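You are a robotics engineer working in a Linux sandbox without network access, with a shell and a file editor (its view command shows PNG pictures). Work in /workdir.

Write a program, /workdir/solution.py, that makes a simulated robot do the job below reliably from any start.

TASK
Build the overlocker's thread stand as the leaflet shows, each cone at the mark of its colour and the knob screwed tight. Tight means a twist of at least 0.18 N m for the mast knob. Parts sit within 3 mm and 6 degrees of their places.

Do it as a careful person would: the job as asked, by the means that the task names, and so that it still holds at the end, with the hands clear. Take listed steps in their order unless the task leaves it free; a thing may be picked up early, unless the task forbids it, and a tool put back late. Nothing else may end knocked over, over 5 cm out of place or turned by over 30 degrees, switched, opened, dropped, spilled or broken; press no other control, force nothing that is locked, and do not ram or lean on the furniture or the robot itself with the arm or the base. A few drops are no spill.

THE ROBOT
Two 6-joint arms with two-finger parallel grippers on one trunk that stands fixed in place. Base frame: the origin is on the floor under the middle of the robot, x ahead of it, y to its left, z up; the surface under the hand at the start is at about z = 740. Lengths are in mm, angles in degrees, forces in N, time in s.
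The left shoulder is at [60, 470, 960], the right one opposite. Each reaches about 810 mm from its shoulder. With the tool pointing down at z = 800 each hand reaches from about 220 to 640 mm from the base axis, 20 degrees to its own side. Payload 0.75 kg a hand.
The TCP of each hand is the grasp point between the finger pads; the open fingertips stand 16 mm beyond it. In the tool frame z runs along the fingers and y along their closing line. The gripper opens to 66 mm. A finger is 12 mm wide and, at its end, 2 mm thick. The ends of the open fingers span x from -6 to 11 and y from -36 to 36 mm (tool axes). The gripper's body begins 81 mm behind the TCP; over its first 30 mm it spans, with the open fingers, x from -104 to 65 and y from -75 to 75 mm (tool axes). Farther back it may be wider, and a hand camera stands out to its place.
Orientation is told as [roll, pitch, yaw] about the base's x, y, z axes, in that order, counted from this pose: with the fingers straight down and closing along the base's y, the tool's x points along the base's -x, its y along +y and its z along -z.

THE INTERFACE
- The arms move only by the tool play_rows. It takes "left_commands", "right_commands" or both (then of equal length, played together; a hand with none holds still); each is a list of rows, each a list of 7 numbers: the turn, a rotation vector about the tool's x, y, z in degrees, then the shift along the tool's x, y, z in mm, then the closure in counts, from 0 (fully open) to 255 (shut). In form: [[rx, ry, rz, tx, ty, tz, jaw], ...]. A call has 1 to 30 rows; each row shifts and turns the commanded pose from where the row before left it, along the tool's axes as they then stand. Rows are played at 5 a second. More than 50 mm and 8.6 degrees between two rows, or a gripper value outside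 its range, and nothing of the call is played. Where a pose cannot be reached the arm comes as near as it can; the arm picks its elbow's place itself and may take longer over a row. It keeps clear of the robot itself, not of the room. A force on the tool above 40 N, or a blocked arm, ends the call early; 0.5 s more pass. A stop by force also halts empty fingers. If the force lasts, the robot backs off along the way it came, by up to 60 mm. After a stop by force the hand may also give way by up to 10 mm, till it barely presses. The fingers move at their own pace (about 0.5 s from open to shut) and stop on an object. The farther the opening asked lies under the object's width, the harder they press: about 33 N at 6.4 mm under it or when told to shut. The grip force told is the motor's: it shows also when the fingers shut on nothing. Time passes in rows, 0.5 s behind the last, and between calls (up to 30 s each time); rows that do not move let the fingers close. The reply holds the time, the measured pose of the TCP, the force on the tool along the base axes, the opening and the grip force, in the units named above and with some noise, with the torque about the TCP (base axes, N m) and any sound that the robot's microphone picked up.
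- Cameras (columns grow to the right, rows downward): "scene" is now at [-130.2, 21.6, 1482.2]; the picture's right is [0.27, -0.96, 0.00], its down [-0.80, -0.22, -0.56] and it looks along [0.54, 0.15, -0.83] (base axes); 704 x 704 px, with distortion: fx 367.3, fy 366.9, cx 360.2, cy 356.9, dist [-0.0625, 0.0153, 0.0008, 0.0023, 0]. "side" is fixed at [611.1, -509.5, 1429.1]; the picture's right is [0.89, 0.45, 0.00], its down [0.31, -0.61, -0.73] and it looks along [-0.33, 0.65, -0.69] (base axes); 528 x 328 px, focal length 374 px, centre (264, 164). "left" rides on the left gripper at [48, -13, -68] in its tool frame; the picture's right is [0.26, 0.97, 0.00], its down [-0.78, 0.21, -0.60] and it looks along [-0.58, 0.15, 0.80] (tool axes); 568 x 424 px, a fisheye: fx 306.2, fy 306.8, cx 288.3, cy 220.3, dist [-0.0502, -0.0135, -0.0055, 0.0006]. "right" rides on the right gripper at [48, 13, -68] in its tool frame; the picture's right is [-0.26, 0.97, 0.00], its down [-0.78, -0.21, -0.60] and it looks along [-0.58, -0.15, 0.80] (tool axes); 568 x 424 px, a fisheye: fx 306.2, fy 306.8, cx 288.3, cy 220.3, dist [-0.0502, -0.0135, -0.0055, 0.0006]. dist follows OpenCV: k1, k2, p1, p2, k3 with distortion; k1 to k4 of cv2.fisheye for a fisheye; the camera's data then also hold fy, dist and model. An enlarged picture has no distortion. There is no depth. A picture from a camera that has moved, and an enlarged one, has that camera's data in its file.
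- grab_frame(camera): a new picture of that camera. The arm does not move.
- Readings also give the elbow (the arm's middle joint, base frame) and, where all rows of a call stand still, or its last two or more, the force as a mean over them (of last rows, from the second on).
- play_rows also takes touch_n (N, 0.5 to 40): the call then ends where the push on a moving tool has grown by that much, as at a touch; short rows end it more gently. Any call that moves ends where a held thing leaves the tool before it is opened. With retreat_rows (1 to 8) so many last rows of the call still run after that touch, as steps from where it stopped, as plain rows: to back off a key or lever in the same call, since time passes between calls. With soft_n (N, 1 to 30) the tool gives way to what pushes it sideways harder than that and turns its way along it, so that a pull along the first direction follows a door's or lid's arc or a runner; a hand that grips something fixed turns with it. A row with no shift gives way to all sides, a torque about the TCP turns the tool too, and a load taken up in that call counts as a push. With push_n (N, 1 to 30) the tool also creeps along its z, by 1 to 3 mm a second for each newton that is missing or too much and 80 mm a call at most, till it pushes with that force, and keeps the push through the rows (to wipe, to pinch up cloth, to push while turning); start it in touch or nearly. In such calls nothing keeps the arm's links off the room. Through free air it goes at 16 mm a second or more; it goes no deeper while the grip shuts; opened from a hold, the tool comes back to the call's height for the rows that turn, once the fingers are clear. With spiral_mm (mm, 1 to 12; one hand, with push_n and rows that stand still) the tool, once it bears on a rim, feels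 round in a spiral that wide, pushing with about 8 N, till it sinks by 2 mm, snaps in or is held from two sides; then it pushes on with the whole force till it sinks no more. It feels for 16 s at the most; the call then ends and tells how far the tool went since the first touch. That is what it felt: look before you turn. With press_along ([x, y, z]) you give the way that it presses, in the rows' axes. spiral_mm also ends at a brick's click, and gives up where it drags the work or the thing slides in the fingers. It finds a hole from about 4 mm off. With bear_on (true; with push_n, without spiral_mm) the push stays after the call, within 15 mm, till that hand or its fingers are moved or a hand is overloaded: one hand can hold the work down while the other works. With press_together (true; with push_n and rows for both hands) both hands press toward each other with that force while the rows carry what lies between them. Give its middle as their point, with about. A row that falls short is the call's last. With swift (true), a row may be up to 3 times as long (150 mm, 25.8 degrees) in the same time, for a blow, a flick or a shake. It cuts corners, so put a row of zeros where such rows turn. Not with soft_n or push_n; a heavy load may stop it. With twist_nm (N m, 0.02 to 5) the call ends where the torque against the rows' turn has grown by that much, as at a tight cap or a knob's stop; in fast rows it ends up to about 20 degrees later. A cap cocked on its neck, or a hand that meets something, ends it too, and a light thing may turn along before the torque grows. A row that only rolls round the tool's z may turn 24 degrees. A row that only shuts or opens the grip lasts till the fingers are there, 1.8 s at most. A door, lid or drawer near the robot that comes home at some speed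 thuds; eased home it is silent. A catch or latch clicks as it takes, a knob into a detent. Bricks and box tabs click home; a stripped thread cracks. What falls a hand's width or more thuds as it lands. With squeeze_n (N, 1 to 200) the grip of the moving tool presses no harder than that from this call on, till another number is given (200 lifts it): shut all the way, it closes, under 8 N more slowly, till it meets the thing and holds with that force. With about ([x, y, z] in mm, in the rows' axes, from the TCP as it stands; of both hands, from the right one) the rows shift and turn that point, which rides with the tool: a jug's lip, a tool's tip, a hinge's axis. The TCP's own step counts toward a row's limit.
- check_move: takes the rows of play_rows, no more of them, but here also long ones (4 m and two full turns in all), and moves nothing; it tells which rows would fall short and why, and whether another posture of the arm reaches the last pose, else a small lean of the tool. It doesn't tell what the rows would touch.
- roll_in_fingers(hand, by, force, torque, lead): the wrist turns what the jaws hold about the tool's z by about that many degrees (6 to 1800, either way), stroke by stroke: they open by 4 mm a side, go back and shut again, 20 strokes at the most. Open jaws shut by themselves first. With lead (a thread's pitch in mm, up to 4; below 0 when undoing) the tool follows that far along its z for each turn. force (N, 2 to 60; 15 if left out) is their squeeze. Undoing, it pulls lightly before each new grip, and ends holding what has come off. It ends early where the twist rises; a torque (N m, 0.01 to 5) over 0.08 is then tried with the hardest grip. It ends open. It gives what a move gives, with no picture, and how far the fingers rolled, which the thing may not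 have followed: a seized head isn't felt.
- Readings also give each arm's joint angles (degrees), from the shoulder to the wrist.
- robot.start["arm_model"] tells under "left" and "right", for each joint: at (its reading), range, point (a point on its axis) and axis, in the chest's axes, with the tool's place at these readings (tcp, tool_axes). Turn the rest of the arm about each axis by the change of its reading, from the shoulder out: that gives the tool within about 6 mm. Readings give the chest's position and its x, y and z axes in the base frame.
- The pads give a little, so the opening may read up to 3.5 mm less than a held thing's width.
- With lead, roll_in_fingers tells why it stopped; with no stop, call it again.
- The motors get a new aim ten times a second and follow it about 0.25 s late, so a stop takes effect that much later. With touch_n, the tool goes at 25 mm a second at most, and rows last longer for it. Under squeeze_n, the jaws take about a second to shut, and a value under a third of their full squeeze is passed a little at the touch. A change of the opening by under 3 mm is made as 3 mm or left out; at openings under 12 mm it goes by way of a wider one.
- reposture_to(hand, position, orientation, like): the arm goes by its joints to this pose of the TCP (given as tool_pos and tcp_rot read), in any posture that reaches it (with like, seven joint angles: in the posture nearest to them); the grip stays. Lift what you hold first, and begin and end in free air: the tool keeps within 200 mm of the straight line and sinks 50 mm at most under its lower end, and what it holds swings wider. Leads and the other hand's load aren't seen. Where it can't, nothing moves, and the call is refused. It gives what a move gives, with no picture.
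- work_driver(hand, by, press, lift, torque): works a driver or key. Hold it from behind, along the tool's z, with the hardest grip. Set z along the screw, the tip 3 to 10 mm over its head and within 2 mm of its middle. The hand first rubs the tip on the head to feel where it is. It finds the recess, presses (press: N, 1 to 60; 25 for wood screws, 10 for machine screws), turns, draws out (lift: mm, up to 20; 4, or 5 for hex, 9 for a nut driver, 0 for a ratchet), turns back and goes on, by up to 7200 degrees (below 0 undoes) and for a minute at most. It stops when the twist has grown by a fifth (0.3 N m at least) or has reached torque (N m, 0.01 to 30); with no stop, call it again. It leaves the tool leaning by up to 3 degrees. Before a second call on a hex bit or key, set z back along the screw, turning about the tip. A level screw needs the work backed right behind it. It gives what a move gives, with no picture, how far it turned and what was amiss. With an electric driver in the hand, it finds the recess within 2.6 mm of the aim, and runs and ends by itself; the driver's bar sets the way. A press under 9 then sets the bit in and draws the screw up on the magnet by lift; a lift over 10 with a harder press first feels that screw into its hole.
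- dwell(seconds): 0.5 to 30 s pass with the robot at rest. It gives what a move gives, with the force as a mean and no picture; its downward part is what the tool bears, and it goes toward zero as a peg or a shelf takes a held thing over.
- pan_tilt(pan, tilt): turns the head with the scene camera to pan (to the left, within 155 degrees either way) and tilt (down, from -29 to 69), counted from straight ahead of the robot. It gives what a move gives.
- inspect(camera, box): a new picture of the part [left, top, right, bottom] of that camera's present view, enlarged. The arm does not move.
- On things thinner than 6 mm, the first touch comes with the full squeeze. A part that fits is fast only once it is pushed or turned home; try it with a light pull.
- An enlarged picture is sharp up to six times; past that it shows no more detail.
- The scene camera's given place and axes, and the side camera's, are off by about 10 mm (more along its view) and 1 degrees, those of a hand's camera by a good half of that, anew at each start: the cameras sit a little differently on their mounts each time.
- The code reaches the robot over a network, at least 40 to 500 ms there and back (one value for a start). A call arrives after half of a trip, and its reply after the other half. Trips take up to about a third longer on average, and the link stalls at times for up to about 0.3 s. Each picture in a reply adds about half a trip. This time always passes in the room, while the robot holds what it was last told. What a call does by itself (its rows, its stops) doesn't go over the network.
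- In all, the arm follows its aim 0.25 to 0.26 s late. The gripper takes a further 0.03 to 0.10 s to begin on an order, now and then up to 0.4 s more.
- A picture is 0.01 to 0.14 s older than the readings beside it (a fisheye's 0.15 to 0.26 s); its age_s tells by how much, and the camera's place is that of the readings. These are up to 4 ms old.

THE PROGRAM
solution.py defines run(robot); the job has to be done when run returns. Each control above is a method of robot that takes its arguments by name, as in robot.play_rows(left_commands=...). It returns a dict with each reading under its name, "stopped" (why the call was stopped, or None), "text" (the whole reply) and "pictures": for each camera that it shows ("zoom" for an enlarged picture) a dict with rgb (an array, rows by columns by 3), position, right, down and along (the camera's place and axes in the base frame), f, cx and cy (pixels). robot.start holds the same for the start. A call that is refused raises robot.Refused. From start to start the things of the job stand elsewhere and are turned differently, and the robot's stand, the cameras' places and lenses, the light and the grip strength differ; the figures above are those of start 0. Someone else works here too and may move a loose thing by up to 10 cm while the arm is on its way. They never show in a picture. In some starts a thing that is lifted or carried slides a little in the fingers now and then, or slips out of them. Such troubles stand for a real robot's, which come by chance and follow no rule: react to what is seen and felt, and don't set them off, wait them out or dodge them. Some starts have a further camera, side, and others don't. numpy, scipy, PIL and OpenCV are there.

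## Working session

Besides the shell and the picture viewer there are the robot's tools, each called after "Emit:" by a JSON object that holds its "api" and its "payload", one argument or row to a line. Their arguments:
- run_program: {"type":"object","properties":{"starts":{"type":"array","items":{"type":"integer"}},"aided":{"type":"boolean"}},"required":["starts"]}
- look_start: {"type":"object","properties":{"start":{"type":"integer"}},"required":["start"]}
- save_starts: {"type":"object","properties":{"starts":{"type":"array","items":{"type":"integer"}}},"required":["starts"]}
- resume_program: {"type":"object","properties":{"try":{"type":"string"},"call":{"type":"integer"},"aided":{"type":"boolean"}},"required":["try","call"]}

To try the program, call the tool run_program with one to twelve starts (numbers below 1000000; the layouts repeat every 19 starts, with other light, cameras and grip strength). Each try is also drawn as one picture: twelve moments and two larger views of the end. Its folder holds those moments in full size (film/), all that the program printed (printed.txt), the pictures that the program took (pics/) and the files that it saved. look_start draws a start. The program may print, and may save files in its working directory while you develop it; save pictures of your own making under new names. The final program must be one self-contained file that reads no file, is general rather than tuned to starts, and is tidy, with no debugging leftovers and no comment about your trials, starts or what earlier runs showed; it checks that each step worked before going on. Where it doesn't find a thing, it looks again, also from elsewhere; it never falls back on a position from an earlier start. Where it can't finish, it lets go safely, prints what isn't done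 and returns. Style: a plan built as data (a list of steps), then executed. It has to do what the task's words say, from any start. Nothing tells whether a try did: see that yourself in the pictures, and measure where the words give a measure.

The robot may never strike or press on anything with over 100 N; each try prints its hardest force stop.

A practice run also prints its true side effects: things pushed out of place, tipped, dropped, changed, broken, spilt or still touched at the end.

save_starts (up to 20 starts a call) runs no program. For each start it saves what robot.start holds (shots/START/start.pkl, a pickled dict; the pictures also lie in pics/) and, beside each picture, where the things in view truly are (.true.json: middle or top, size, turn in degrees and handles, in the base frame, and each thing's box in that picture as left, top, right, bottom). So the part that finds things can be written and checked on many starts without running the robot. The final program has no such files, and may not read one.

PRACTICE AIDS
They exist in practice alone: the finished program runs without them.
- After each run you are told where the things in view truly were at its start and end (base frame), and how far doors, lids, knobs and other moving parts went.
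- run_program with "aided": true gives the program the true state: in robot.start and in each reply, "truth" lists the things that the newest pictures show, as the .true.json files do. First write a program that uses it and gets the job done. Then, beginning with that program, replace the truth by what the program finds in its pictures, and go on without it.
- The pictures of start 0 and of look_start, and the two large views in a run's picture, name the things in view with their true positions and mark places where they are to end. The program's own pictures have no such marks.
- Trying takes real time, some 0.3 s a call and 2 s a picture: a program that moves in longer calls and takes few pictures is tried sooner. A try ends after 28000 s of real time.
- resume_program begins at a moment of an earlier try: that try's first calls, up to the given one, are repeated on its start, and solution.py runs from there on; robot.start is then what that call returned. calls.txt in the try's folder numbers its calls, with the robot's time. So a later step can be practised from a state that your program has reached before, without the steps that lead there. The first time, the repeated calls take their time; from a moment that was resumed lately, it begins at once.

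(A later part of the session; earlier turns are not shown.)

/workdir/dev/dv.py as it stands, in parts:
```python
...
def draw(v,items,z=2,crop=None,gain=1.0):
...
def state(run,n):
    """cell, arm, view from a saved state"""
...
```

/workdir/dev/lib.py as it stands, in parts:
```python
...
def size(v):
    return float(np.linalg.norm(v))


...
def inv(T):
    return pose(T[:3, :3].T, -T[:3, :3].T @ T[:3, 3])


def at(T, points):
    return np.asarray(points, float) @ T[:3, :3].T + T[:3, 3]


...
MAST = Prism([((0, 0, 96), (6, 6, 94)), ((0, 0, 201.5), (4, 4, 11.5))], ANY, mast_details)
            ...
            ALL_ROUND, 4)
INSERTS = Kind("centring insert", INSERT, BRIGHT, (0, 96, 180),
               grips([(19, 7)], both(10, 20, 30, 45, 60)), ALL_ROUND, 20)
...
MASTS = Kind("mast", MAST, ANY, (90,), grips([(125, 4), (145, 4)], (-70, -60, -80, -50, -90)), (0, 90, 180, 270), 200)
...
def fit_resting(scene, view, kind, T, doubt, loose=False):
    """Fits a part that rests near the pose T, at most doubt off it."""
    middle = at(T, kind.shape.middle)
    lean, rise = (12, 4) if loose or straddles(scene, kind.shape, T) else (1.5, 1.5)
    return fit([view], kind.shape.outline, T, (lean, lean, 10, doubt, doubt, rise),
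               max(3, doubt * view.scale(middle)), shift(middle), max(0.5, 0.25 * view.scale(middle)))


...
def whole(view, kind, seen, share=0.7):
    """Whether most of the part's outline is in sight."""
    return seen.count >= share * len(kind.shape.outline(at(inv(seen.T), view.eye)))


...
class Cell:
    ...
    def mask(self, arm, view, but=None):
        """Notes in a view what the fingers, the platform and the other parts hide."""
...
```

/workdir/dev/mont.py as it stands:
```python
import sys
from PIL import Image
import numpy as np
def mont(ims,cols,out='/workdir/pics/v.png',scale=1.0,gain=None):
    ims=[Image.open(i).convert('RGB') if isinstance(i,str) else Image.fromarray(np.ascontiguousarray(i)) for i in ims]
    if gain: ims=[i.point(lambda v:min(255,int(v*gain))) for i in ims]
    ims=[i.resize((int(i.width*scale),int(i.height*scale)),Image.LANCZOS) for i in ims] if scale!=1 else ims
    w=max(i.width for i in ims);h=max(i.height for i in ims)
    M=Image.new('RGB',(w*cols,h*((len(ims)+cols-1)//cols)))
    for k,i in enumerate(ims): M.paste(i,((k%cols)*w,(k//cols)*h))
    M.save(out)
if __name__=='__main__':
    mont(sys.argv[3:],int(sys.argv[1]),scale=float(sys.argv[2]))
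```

```bash
cd /workdir/runs; grep -v slide 009_start1/notes.txt | cut -c1-215 | sed 's/centring //; s/\[ */[/g; s/  */ /g' | tail -n +8; echo; cut -c1-200 009_start0/notes.txt | tail -8
```

```text
110 observe 21 left guide bar:found[-177. 1. 2.]/1
116 observe 22 left
122 observe 23 left
130 observe 24 right
136 observe 25 left
146 observe 26 right
154 observe 27 left green cone:found[-133. 316. 38.]/0
159 observe 28 left
163 observe 29 left
172 observe 30 left
172 STEP 0 call 91
172 PLAN foam pad 123.00 left from [54. -235. -10.] tilt 40 None
179 observe 31 left target [-0. -0.1 -0. 0.6 -0.6 -0.1]
187 picked True foam pad w 46.70 grip 2.80
195 measure 32 foam pad w 46.70 moved [-0. 0.7 -0. -0.9 0.2 -1.2] scores ['0.93/57'] stand 0.79/231 [1.3 0.6 0.6] at [0.6 121.1 88.5]
200 measure 33 foam pad w 46.90 moved [-0.5 -2.9 0.4 -2.7 0.1 -2.3] scores ['0.89/56'] stand 0.79/220 [1.4 0.5 -1.1] at [0.4 123.3 71.5]
202 measure 34 foam pad w 46.70 moved [0.6 0.1 -0.3 -0.7 -0. -0.6] scores ['0.91/55'] stand 0.76/221 [0.7 0.5 -0.3] at [-0.2 124.7 79.4]
207 measure 35 foam pad w 46.70 moved [-1.3 0.2 0.7 -0.1 -0.2 0.3] scores ['0.96/54'] stand 0.80/211 [0.9 0.6 -0.3] at [2. 124.2 63.9]
215 confirm 36 True foam pad 0.98/60 [0.1 0.6 -0. -0.1 0.4 0.2]
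215 STEP 1 call 123
215 PLAN foam pad 48.00 right from [-25. -319. -10.] tilt 0 [0. 0. 1. -195. -175. -14.]
228 observe 37 right target [0.6 -0.3 -0. 1.2 0.5 0.7]
236 picked True foam pad w 49.30 grip 2.70
239 measure 38 foam pad w 49.30 moved [-0. -1.6 -0.4 -0.3 0.2 1.1] scores ['0.89/55'] stand 0.93/143 [-0.4 0. 0.2] at [-194. -178.3 16.4]
246 PLAN foam pad 48.00 left from [-194. -177. -10.] tilt 0 None
257 observe 39 left target [0.1 0.6 -0.2 -0.8 0.9 2.4]
265 picked True foam pad w 49.40 grip 1.80
270 measure 40 foam pad w 49.40 moved [-0.2 -0. 0.4 -1.1 0.7 1.1] scores ['0.89/53'] stand 0.86/106 [-0. -0.6 0.2] at [-3.1 43.7 83. ]
277 measure 41 foam pad w 49.40 moved [-0. -1.4 0.9 -0.2 0.1 0.6] scores ['0.98/55'] stand 0.91/108 [-0.2 0.2 -1.2] at [0.2 47.8 61.8]
284 confirm 42 True foam pad 0.86/64 [-0.7 0.4 -0. 1.3 0. 0.4]
284 STEP 2 call 168
284 PLAN foam pad -48.00 right from [-25. -400. -14.] tilt 0 [0. 0. 1. -195. -175. -14.]
294 observe 43 right target [3.6 -2.6 0.2 1.3 0. 1.5]
302 picked True foam pad w 47.40 grip 10.70
307 measure 44 foam pad w 47.50 moved [0.7 -1.9 0.2 -0.2 0.2 1.6] scores ['0.89/56'] stand 0.94/144 [-1.1 -1. 0.8] at [-190.5 -175.8 18.9]
314 PLAN foam pad -48.00 left from [-193. -177. -10.] tilt 0 None
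325 observe 45 left target [0.6 -0.7 -0. 1. 1.3 1.3]
334 picked True foam pad w 47.80 grip 3.50
339 measure 46 foam pad w 47.60 moved [0. 0.7 -0. -0.6 0.6 0.5] scores ['0.87/47'] stand 0.89/107 [-1. 0.3 0.5] at [-5.1 -50.6 82.5]
346 measure 47 foam pad w 47.60 moved [0.3 0.2 -0.1 -0. 0.1 0. ] scores ['0.77/48'] stand 0.94/114 [0.5 0. 0.3] at [0.3 -47.7 61.4]
354 confirm 48 True foam pad 0.86/65 [-0.5 0.6 -0. 0.1 0.4 0.3]
354 STEP 3 call 214
354 PLAN foam pad -123.00 right from [110. -316. -14.] tilt 30 None
362 observe 49 right target [0.8 -0.2 0. 0.2 0.4 1. ]
371 picked True foam pad w 47.30 grip 3.10
375 measure 50 foam pad w 47.30 moved [0.5 1.6 -0.6 -0.5 0.4 -1.3] scores ['0.93/54'] stand 0.93/107 [-0.2 -2. -0.5] at [1.5 -126.1 82.8]
380 measure 51 foam pad w 47.20 moved [1.1 11.1 -0.9 1.3 -0.3 -1. ] scores ['0.88/56'] stand 0.90/139 [-0.4 -0.7 0.3] at [-0.7 -125.3 63.2]
388 confirm 52 True foam pad 0.98/63 [0.2 -0. -0. 0.7 0.3 -0. ]
388 STEP 4 call 239
388 PLAN insert 123.00 left from [-131. -152. 6.] tilt 0 None
399 observe 53 left target [0.3 -0.2 -0. -0. -0.1 0.2]
406 picked True insert w 41.00 grip 16.90
411 measure 54 insert w 41.00 moved [0.2 0.3 -0.1 -1. 0.7 -0.1] scores ['0.68/68'] stand 0.91/113 [-0.3 0.1 -0.5] at [-4.7 121.4 81.8]
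418 measure 55 insert w 41.00 moved [-0. -0. -0. 0. 0. -0.1] scores ['0.62/69', '0.41/88', '0.62/71', '0.22/88', '0.47/70', '0.39/94', '0.44/73', '0.45/80'] stand 0.93/105 [0.4 0.2 0.4] at [0. 122
426 confirm 56 True insert 0.87/108 [0.2 0.1 -0. -0.2 -0.1 -0. ]
426 STEP 5 call 265
426 PLAN insert 48.00 left from [-192. -300. 7.] tilt 30 None
432 observe 57 left target [0.5 -0.6 -0. 1.4 0.7 -0.8]
442 picked True insert w 40.40 grip 18.50
451 measure 58 insert w 40.40 moved [-0.3 0.2 0.1 -1.7 0.7 0.1] scores ['0.92/76'] stand 0.98/83 [-0.1 -1.6 0.1] at [-3.7 44. 83.7]
458 measure 59 insert w 40.40 moved [-0.1 -0.1 0. -0. 0. 0.1] scores ['0.86/76'] stand 0.98/82 [0.7 -1.1 0.1] at [0.2 48.2 63.5]
466 confirm 60 True insert 0.81/93 [0. 0.1 -0. 0.7 -0.8 0.1]
466 STEP 6 call 294
466 PLAN insert -48.00 left from [-103. -270. 6.] tilt 30 None
472 observe 61 left target [-0.1 -0.1 -0. -0.2 -0.5 0.5]
479 picked True insert w 39.60 grip 18.50
484 measure 62 insert w 38.80 moved [-0.2 1.1 0.3 1.1 0.9 2.7] scores ['0.93/75'] stand 0.75/56 [-0.5 -0.9 0.2] at [-1.6 -51.2 84.6]
490 measure 63 insert w 38.80 moved [0. -0. -0. -0. -0.1 0. ] scores ['0.91/75'] stand 0.76/55 [0.3 0.6 0.8] at [-0.3 -47.8 64.8]
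497 confirm 64 True insert 0.92/93 [-0. -0.2 -0. 0.1 0.7 -0.1]
497 STEP 7 call 317
497 PLAN insert -123.00 right from [-111. -379. 6.] tilt 30 None
506 observe 65 right target [0.7 1.4 -0. 1. 1.3 -2.4]
514 picked True insert w 41.40 grip 17.00
520 measure 66 insert w 41.40 moved [-0.5 0.3 -0.3 1.2 -0. -0.4] scores ['0.72/68'] stand 0.89/74 [-1.5 -0.9 -0.6] at [-1.4 -125.5 81.8]
526 measure 67 insert w 41.40 moved [0.1 -0.6 0. -0.2 0.3 -0.3] scores ['0.69/68'] stand 0.90/68 [-0.3 -1.1 -0.3] at [-0.6 -124.7 61.5]
534 confirm 68 True insert 0.86/107 [0.1 -0. -0. -0.1 0.1 -0.1]
534 STEP 8 call 343
534 PLAN yellow cone 123.00 left from [16. 243. 37.] tilt 0 None
542 observe 69 left target [-0.1 -0.1 -0. -0.4 -2.5 2. ]
550 picked True yellow cone w 44.90 grip 29.00
553 measure 70 yellow cone w 44.80 moved [0.3 0. 0. -0.2 0. -0.3] scores ['0.66/140'] stand 0.92/164 [0.8 1. -0.2] at [2.2 125.8 86. ]
558 measure 71 yellow cone w 44.80 moved [0.1 0.1 0. 0.2 -0.1 -0. ] scores ['0.67/139'] stand 0.90/133 [-0.2 0.3 0.2] at [-1. 122.5 61.2]
566 confirm 72 True yellow cone 0.83/187 [0. 0.2 0. -0. -0.6 0.1]
566 STEP 9 call 367
566 PLAN green cone 48.00 left from [-134. 316. 37.] tilt 0 None
570 observe 73 left target [0. 0.2 0. 0.1 -0.1 1.2]
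578 picked True green cone w 44.20 grip 29.00
583 measure 74 green cone w 44.20 moved [-0.2 0. -0. -0. 0.7 -0.4] scores ['0.69/144'] stand 0.84/75 [0.5 0.1 0.1] at [5. 57.1 84.8]
590 measure 75 green cone w 44.20 moved [-0.1 0.2 -0. 0.4 0.2 -0.1] scores ['0.62/145', '0.62/145', '0.38/150', '0.29/149', '0.25/152', '0.18/129', '0.21/119', '0.33/130'] stand 0.84/70 [-0.3 -1.2 -0.4] at [-0.5
599 confirm 76 True green cone 0.77/188 [0.8 0.5 0. -1. 1.2 0.3]
599 STEP 10 call 393
599 PLAN red cone -48.00 left from [76. 351. 35.] tilt 0 None
604 observe 77 left target [0.2 -1.8 0. -4. -0.4 3.8]
604 picked False red cone w 66.00 grip 0.10
604 PLAN red cone -48.00 left from [70. 350. 39.] tilt 0 None
606 observe 78 left target [-0.5 0.5 0. -0.8 -2.6 0. ]
616 picked True red cone w 46.20 grip 28.80
622 measure 79 red cone w 45.80 moved [-0.2 -0.8 0. -1.1 0.7 -0. ] scores ['0.64/141', '0.64/141', '0.35/150', '0.34/133', '0.31/150', '0.22/122', '0.28/100', '0.19/118'] stand 0.84/121 [1.2 -0.2 2.5] at [7.7
628 measure 80 red cone w 45.80 moved [-0. 0. -0. 0.1 0.1 0.1] scores ['0.61/142', '0.61/142', '0.34/151', '0.35/134', '0.38/128', '0.24/119', '0.35/102', '0.31/117'] stand 0.86/121 [-0.3 0.2 -0. ] at [-0.1
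636 confirm 81 True red cone 0.81/183 [0. 0.1 0. 0.3 0.2 0.4]
636 STEP 11 call 422
636 PLAN blue cone -123.00 left from [-59. 243. 37.] tilt 12 None
641 observe 82 left target [-0.2 0.2 0.1 -0.9 -2.8 1. ]
649 picked True blue cone w 43.80 grip 29.50
655 measure 83 blue cone w 43.70 moved [-0.2 -0.2 0.1 -0.6 1.1 -0.4] scores ['0.71/154'] stand 0.80/30 [-0.1 1.2 0.5] at [8.4 -116.6 83.4]
661 measure 84 blue cone w 43.70 moved [0. 0. 0. 0. 0. -0.] scores ['0.68/154'] stand 1.00/31 [-0.8 1.3 0.3] at [-0.9 -123.2 62.8]
669 confirm 85 True blue cone 0.81/202 [0.5 0.6 0. -1. 0.7 -0.1]
669 STEP 12 call 448
669 PLAN mast 0 left from [-105. -2. 2.] tilt 60 None
676 observe 86 left target [-0. 1.1 -1.5 -0.9 -0.4 0.7]
684 picked True mast w 11.20 grip 29.50
697 measure 87 mast w 11.20 moved [1.8 -0.7 0.4 -2.7 -2.9 -5.3] scores ['0.89/71'] stand 0.90/30 [-0.3 -0.4 1.5] at [-10.9 6.2 42.9]
704 measure 88 mast w 11.20 moved [0.3 0.1 0.2 0.7 -0.4 1.2] scores ['0.93/69'] stand 0.94/33 [0.5 -1. 2. ] at [3.8 -1.2 30.2]
706 measure 89 mast w 11.20 moved [-0.2 0.1 -0. 0.1 0.4 0.2] scores ['0.90/69'] stand 0.88/34 [0.8 -1.6 0.7] at [0.3 -0.5 45.8]
711 measure 90 mast w 11.20 moved [-0. -0.8 0.3 -1.4 -0.9 -2.4] scores ['0.88/69'] stand 0.97/32 [0.4 -0.9 1.4] at [-2.9 1.4 19.9]
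718 confirm 91 True mast 0.79/105 [-0.2 0.1 -0.2 -0.3 -0.7 0.5]
718 STEP 13 call 482
718 PLAN guide bar 0 left from [-176. -0. 1.] tilt 0 None
723 observe 92 left target [-0.2 -0.5 0.3 0.7 -0.4 1.1]
729 picked True guide bar w 19.20 grip 29.30
733 measure 93 guide bar w 19.30 moved [1.4 0.2 0. -0. 0.2 -0.2] scores ['1.00/99'] stand 0.81/77 [-0.5 -0.3 1.4] at [-0.9 -0.3 224.9]
738 measure 94 guide bar w 19.30 moved [-1.8 -0. -0. 0.1 0.4 -0. ] scores ['0.99/103'] stand 0.91/70 [-0.2 1.3 1.4] at [-0.1 1.2 190.1]
744 confirm 95 True guide bar 0.95/111 [0.1 0.3 -0.1 -0.3 0.4 -0.2]
744 STEP 14 call 503
744 PLAN knob 0 left from [-159. 223. -6.] tilt 0 None
749 observe 96 left target [0.1 -0.2 0.2 0.2 -3.1 0.2]
757 picked True knob w 28.20 grip 19.80
762 measure 97 knob w 28.20 moved [0.1 0.1 -0.1 -0.1 0.4 -2.9] scores ['1.00/18'] stand 0.78/74 [0.2 -0.6 0.6] at [7.6 9.1 232.7]
769 measure 98 knob w 28.20 moved [0.2 -1.8 -0. -0.2 0.1 -0.1] scores ['1.00/21'] stand 0.92/77 [-0. 1.1 2.7] at [0.5 0. 212.7]
771 measure 99 knob w 28.20 moved [0. 0.2 0. -0. -0. 0. ] scores ['0.90/21'] stand 0.80/84 [-0.7 0.1 0.2] at [-0.7 2.3 220.5]
775 measure 100 knob w 28.30 moved [0.1 -1.8 0. -0.1 -0.1 -0.1] scores ['0.90/21'] stand 0.81/84 [-0.2 -0. 0.4] at [-0.8 1. 208.7]
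781 confirm 101 True knob 0.89/37 [0.2 -0.5 -0. 0.5 0.6 5.3]
781 STEP 15 call 534
781 cpu 63.91

104 observe 18 left red cone:found[ 40. 379.  37.]/0
107 observe 19 left
112 observe 20 left
116 observe 21 left
119 observe 22 left
124 observe 23 left
124 GAVE UP not found: mast
124 cpu 27.38
```

View /workdir/runs/009_start1/film.png

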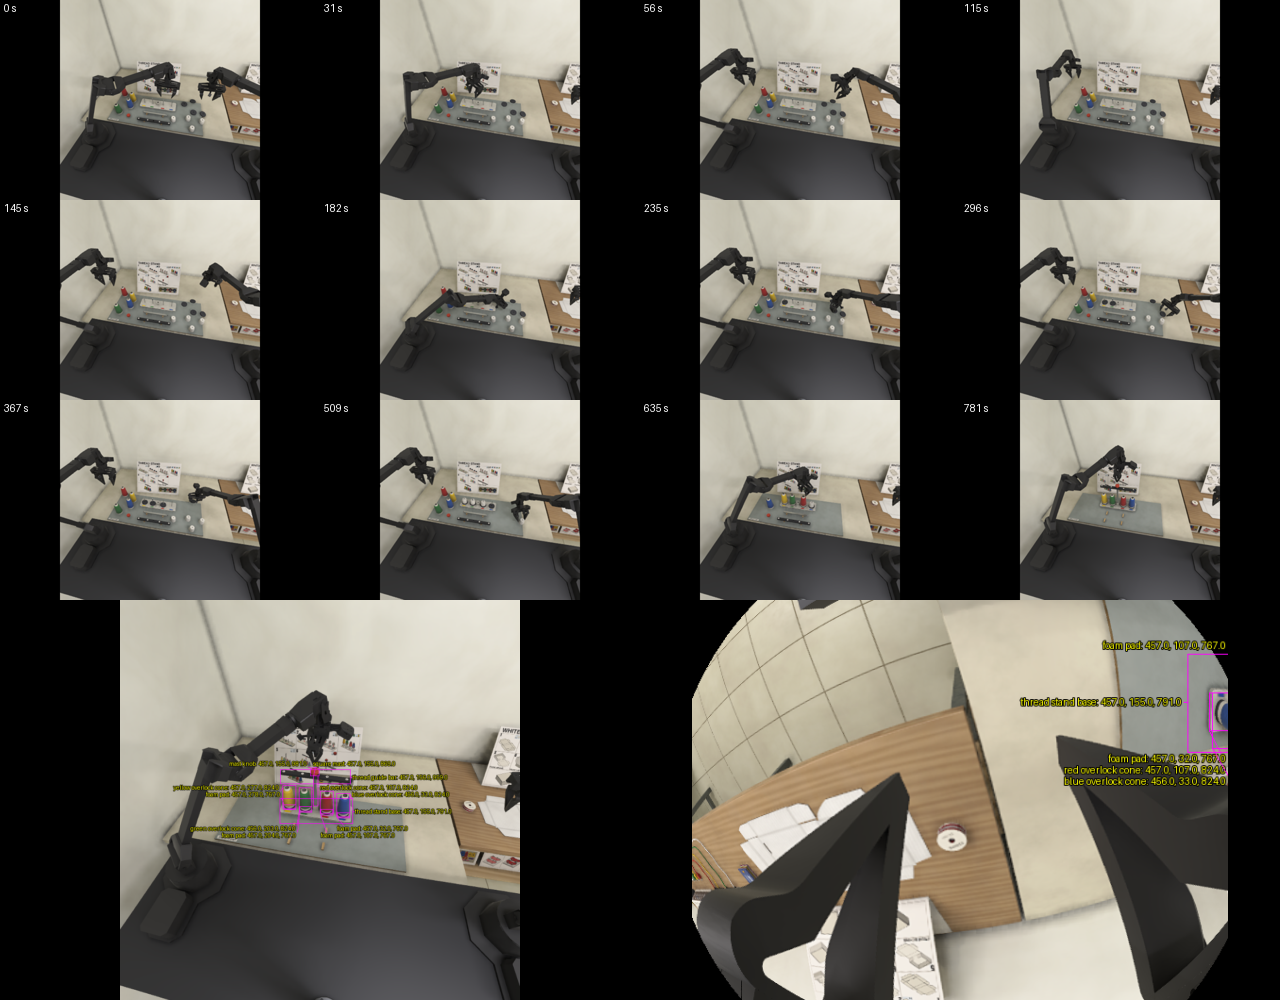

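```bash
cd /workdir/dev; cut -c1-260 ../runs/009_start0/notes.txt | head -5; cat > t12.py <<'E'
from dv import *
ims=[]
for n in range(14,24):
    c,a,v=state('009_start0',n); sc=c.scene; p=sc.parts[-1]
    if p.T is None: continue
    c.mask(a,v,p); f=fit_resting(sc,v,MASTS,p.T,5)
    print(n,p.sure,round(size(p.middle-v.eye)),round(f.score,2),f.count,whole(v,MASTS,f,0.8),at(inv(sc.stand),p.middle))
    if n>19: ims.append(draw(v,[(MAST.outline,f.T)],1,None,1.3))
mont(ims,2)
E
python3 t12.py
```

```text
66 observe 14 right foam pad:found[  76. -344.  -10.]/1 foam pad:found[ -32. -324.   -9.]/0 foam pad:found[ -32. -234.   -9.]/0 centring insert:found[-127. -344.    5.]/0 centring insert:found[-115. -214.    6.]/0 mast:found[-228.  -57.   -8.]/94
77 observe 15 right foam pad:found[  55. -235.   -9.]/0 centring insert:found[-191. -215.    6.]/0 centring insert:found[   7. -407.    1.]/16
88 observe 16 left blue cone:found[-59. 243.  37.]/0 knob:found[-98. 170.  -5.]/0 guide bar:found[-177.   -0.    2.]/0
98 observe 17 left yellow cone:found[ 35. 240.  39.]/0 green cone:found[-52. 472.  -1.]/96
104 observe 18 left red cone:found[ 40. 379.  37.]/0
14 1 388 0.91 80 False [-228.39  -56.87   -7.56]
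15 1 468 0.69 39 False [-228.39  -56.87   -7.56]
16 1 296 0.54 56 False [-228.39  -56.87   -7.56]
17 1 425 0.0 0 False [-228.39  -56.87   -7.56]
18 1 496 0.53 58 False [-228.39  -56.87   -7.56]
19 1 584 0.0 0 False [-228.39  -56.87   -7.56]
20 1 310 1.0 13 False [-228.39  -56.87   -7.56]
21 1 316 0.67 15 False [-228.39  -56.87   -7.56]
22 1 296 0.0 0 False [-228.39  -56.87   -7.56]
23 1 270 0.0 0 False [-228.39  -56.87   -7.56]
```

View /workdir/pics/v.png

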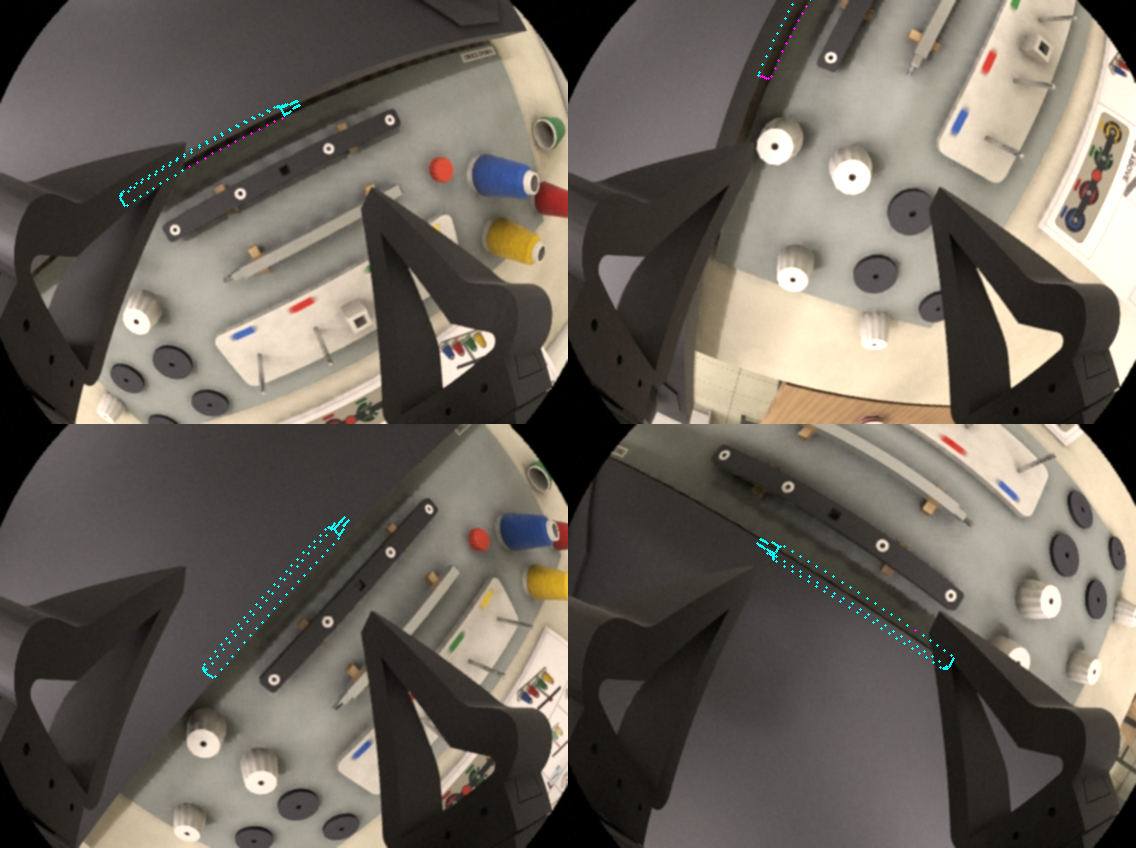

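```bash
cd /workdir/runs; sed -n '/STEP 4 /,/STEP 5 /p;/STEP 12 /,$p' 009_start1/notes.txt | grep -v -e measure -e observe | cut -c1-120 | sed 's/\[ */[/g; s/  */ /g'
```

```text
388 STEP 4 call 239
388 PLAN centring insert 123.00 left from [-131. -152. 6.] tilt 0 None
401 slide 20 by 53 err [1.9 0.3 -1.6] q [-1 4 -5 -2 3 0] F [3 -5 5]
402 slide 30 by 3 err [-0.1 0.6 -1.7] q [0 1 2 0 -2 1] F [10 -18 -4]
403 slide 5 by 8 err [-0.2 0.7 -0.6] q [0 -2 5 -1 -4 1] F [-5 9 3]
406 slide 12 by 35 err [0.1 1.1 -3.8] q [0 4 -1 -2 0 1] F [0 4 -8]
406 picked True centring insert w 41.00 grip 16.90
412 slide 6 by 6 err [-2.6 -0.1 -1.6] q [-1 0 4 6 0 -3] F [3 -1 6]
413 slide 6 by 3 err [-1.1 -0.4 -0.6] q [0 1 -1 4 3 -1] F [-14 8 0]
414 slide 30 by 1 err [-1.6 1. -2. ] q [0 0 4 0 -2 -1] F [14 -6 -2]
415 slide 30 by 3 err [-1.5 0.9 -1.8] q [0 0 4 0 -2 -2] F [-3 2 -6]
416 slide 30 by 2 err [-0.8 0.3 -0.5] q [0 -1 2 1 -1 -2] F [-6 3 -6]
418 slide 3 by 11 err [0.2 -0.1 0.9] q [0 -4 4 1 -6 -1] F [5 -1 5]
420 slide 12 by 46 err [0.5 0. 0.8] q [-1 -1 0 1 -1 -1] F [5 -2 5]
421 slide 4 by 10 err [0.7 -0.2 0.4] q [-1 0 -1 1 0 -1] F [4 -2 6]
426 confirm 56 True centring insert 0.87/108 [0.2 0.1 -0. -0.2 -0.1 -0. ]
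426 STEP 5 call 265
669 STEP 12 call 448
669 PLAN mast 0 left from [-105. -2. 2.] tilt 60 None
678 slide 20 by 63 err [-1.6 0.5 -3.5] q [1 2 4 0 -4 1] F [6 -10 0]
679 slide 30 by 2 err [1.4 -1. 3.4] q [0 -3 -3 -2 2 0] F [12 -22 -6]
680 slide 30 by 4 err [1.4 -1.4 3. ] q [0 -2 -3 -1 1 -1] F [1 -2 4]
682 slide 5 by 13 err [-0.1 0.4 -0.6] q [0 -1 3 -1 -3 -2] F [6 -11 0]
684 slide 12 by 35 err [1.7 -1.9 0.1] q [0 4 -9 -2 3 -1] F [-2 3 -7]
684 picked True mast w 11.20 grip 29.50
699 slide 6 by 9 err [-1.6 -0.7 0.6] q [2 -2 1 3 -1 -3] F [1 -4 5]
700 slide 6 by 4 err [-0.4 -0.2 0.7] q [0 -2 0 3 -3 -5] F [-1 -2 4]
701 slide 30 by 2 err [-0.4 -0.3 -0.2] q [0 -1 -1 5 -2 -6] F [-1 0 4]
702 slide 30 by 1 err [0.3 -0.2 0.3] q [0 0 1 -6 -1 4] F [3 -3 4]
703 slide 30 by 0 err [0. 0.2 -0.4] q [0 0 0 -1 0 3] F [2 -2 -2]
704 slide 3 by 11 err [1. -1.8 8.1] q [0 -8 -3 -2 0 -5] F [0 -3 10]
706 slide 8 by 12 err [-0.4 0.8 3.9] q [0 -6 4 -6 -1 7] F [2 -7 -8]
708 slide 6 by 9 err [-0.7 1.1 -5.5] q [-1 4 3 1 -3 2] F [-5 9 2]
709 slide 6 by 3 err [0.1 0.2 0.1] q [0 0 -2 5 1 -3] F [-2 4 -4]
711 slide 3 by 12 err [0.6 -0.5 -2. ] q [-1 3 0 -3 -1 5] F [1 -3 6]
712 slide 12 by 12 err [-0.7 -0.6 -1.8] q [1 2 -1 3 -1 -4] F [2 -2 4]
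713 slide 4 by 7 err [-0.4 -1.1 1.2] q [1 -2 -1 3 -1 -7] F [1 -2 7]
718 confirm 91 True mast 0.79/105 [-0.2 0.1 -0.2 -0.3 -0.7 0.5]
718 STEP 13 call 482
718 PLAN guide bar 0 left from [-176. -0. 1.] tilt 0 None
724 slide 20 by 55 err [1.3 0.8 -1.1] q [2 2 -1 -11 0 13] F [1 -2 5]
726 slide 30 by 3 err [0.3 0.8 -0.6] q [-1 0 1 -2 -1 3] F [2 -4 6]
727 slide 5 by 9 err [0.5 1.2 0.3] q [-1 0 -1 -2 3 3] F [-2 4 4]
729 slide 12 by 35 err [0.3 0.5 0.4] q [-1 -1 0 -1 1 -1] F [-1 1 -10]
729 picked True guide bar w 19.20 grip 29.30
735 slide 6 by 5 err [0.7 0.2 -4.3] q [-1 5 -1 1 0 -3] F [21 -16 5]
736 slide 6 by 1 err [0.8 0.1 -1.5] q [-2 5 -6 2 5 -3] F [19 -15 5]
738 slide 3 by 20 err [0.1 0.6 -5.9] q [-1 3 6 1 -6 -3] F [20 -16 3]
739 slide 4 by 2 err [-0. 1.1 0.5] q [-2 -7 10 2 -9 -4] F [-16 12 -2]
744 confirm 95 True guide bar 0.95/111 [0.1 0.3 -0.1 -0.3 0.4 -0.2]
744 STEP 14 call 503
744 PLAN knob 0 left from [-159. 223. -6.] tilt 0 None
751 slide 20 by 55 err [-2.5 -3. -0.1] q [4 0 0 12 3 -8] F [3 -2 6]
752 slide 30 by 5 err [-0.8 -2.6 -0.2] q [3 0 1 9 -2 -9] F [1 -2 7]
753 slide 30 by 3 err [1. -0.6 0.8] q [0 -2 0 3 -3 -3] F [0 1 -11]
754 slide 5 by 11 err [0.8 -0. 0.1] q [-1 0 -1 0 0 0] F [0 0 7]
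757 slide 12 by 35 err [2.9 0. 6.3] q [-2 -16 3 -2 -2 1] F [-1 0 -11]
757 picked True knob w 28.20 grip 19.80
764 slide 6 by 17 err [4.7 3.4 -3.4] q [-2 12 -13 -10 10 11] F [20 -16 7]
765 slide 6 by 6 err [2.3 2.2 -2.6] q [-2 3 1 -4 -1 6] F [21 -17 7]
766 slide 30 by 4 err [0.9 1.7 -1.2] q [-1 2 -1 -4 2 5] F [19 -15 4]
767 slide 30 by 2 err [0.1 0.3 -0.4] q [0 0 1 -1 0 4] F [9 -6 -1]
769 slide 3 by 7 err [1. -0.2 3.7] q [0 -3 -2 -1 -1 0] F [17 -13 15]
770 slide 8 by 12 err [0.8 1.6 -5.4] q [-1 4 3 -2 -1 -1] F [-20 16 -9]
772 slide 6 by 2 err [0.2 0.5 -0. ] q [0 1 -2 -1 2 1] F [22 -19 6]
773 slide 6 by 3 err [0.1 0.4 -0.1] q [0 1 -1 -1 2 1] F [22 -18 6]
775 slide 3 by 8 err [-0.1 0.7 -0.5] q [0 -2 4 -1 -3 0] F [9 -7 0]
777 slide 4 by 8 err [0.1 -1.2 7. ] q [1 -6 -4 -1 1 1] F [-16 14 1]
781 confirm 101 True knob 0.89/37 [0.2 -0.5 -0. 0.5 0.6 5.3]
781 STEP 15 call 534
781 cpu 63.91
```

```bash
cd /workdir/runs/009_start1/ov; python3 ../../../dev/mont.py 3 0.8 054_held.jpg 070_held.jpg 087_held.jpg 088_held.jpg 091_placed.jpg 093_held.jpg 095_placed.jpg 097_held.jpg 101_placed.jpg
```

```text
(no output)
```

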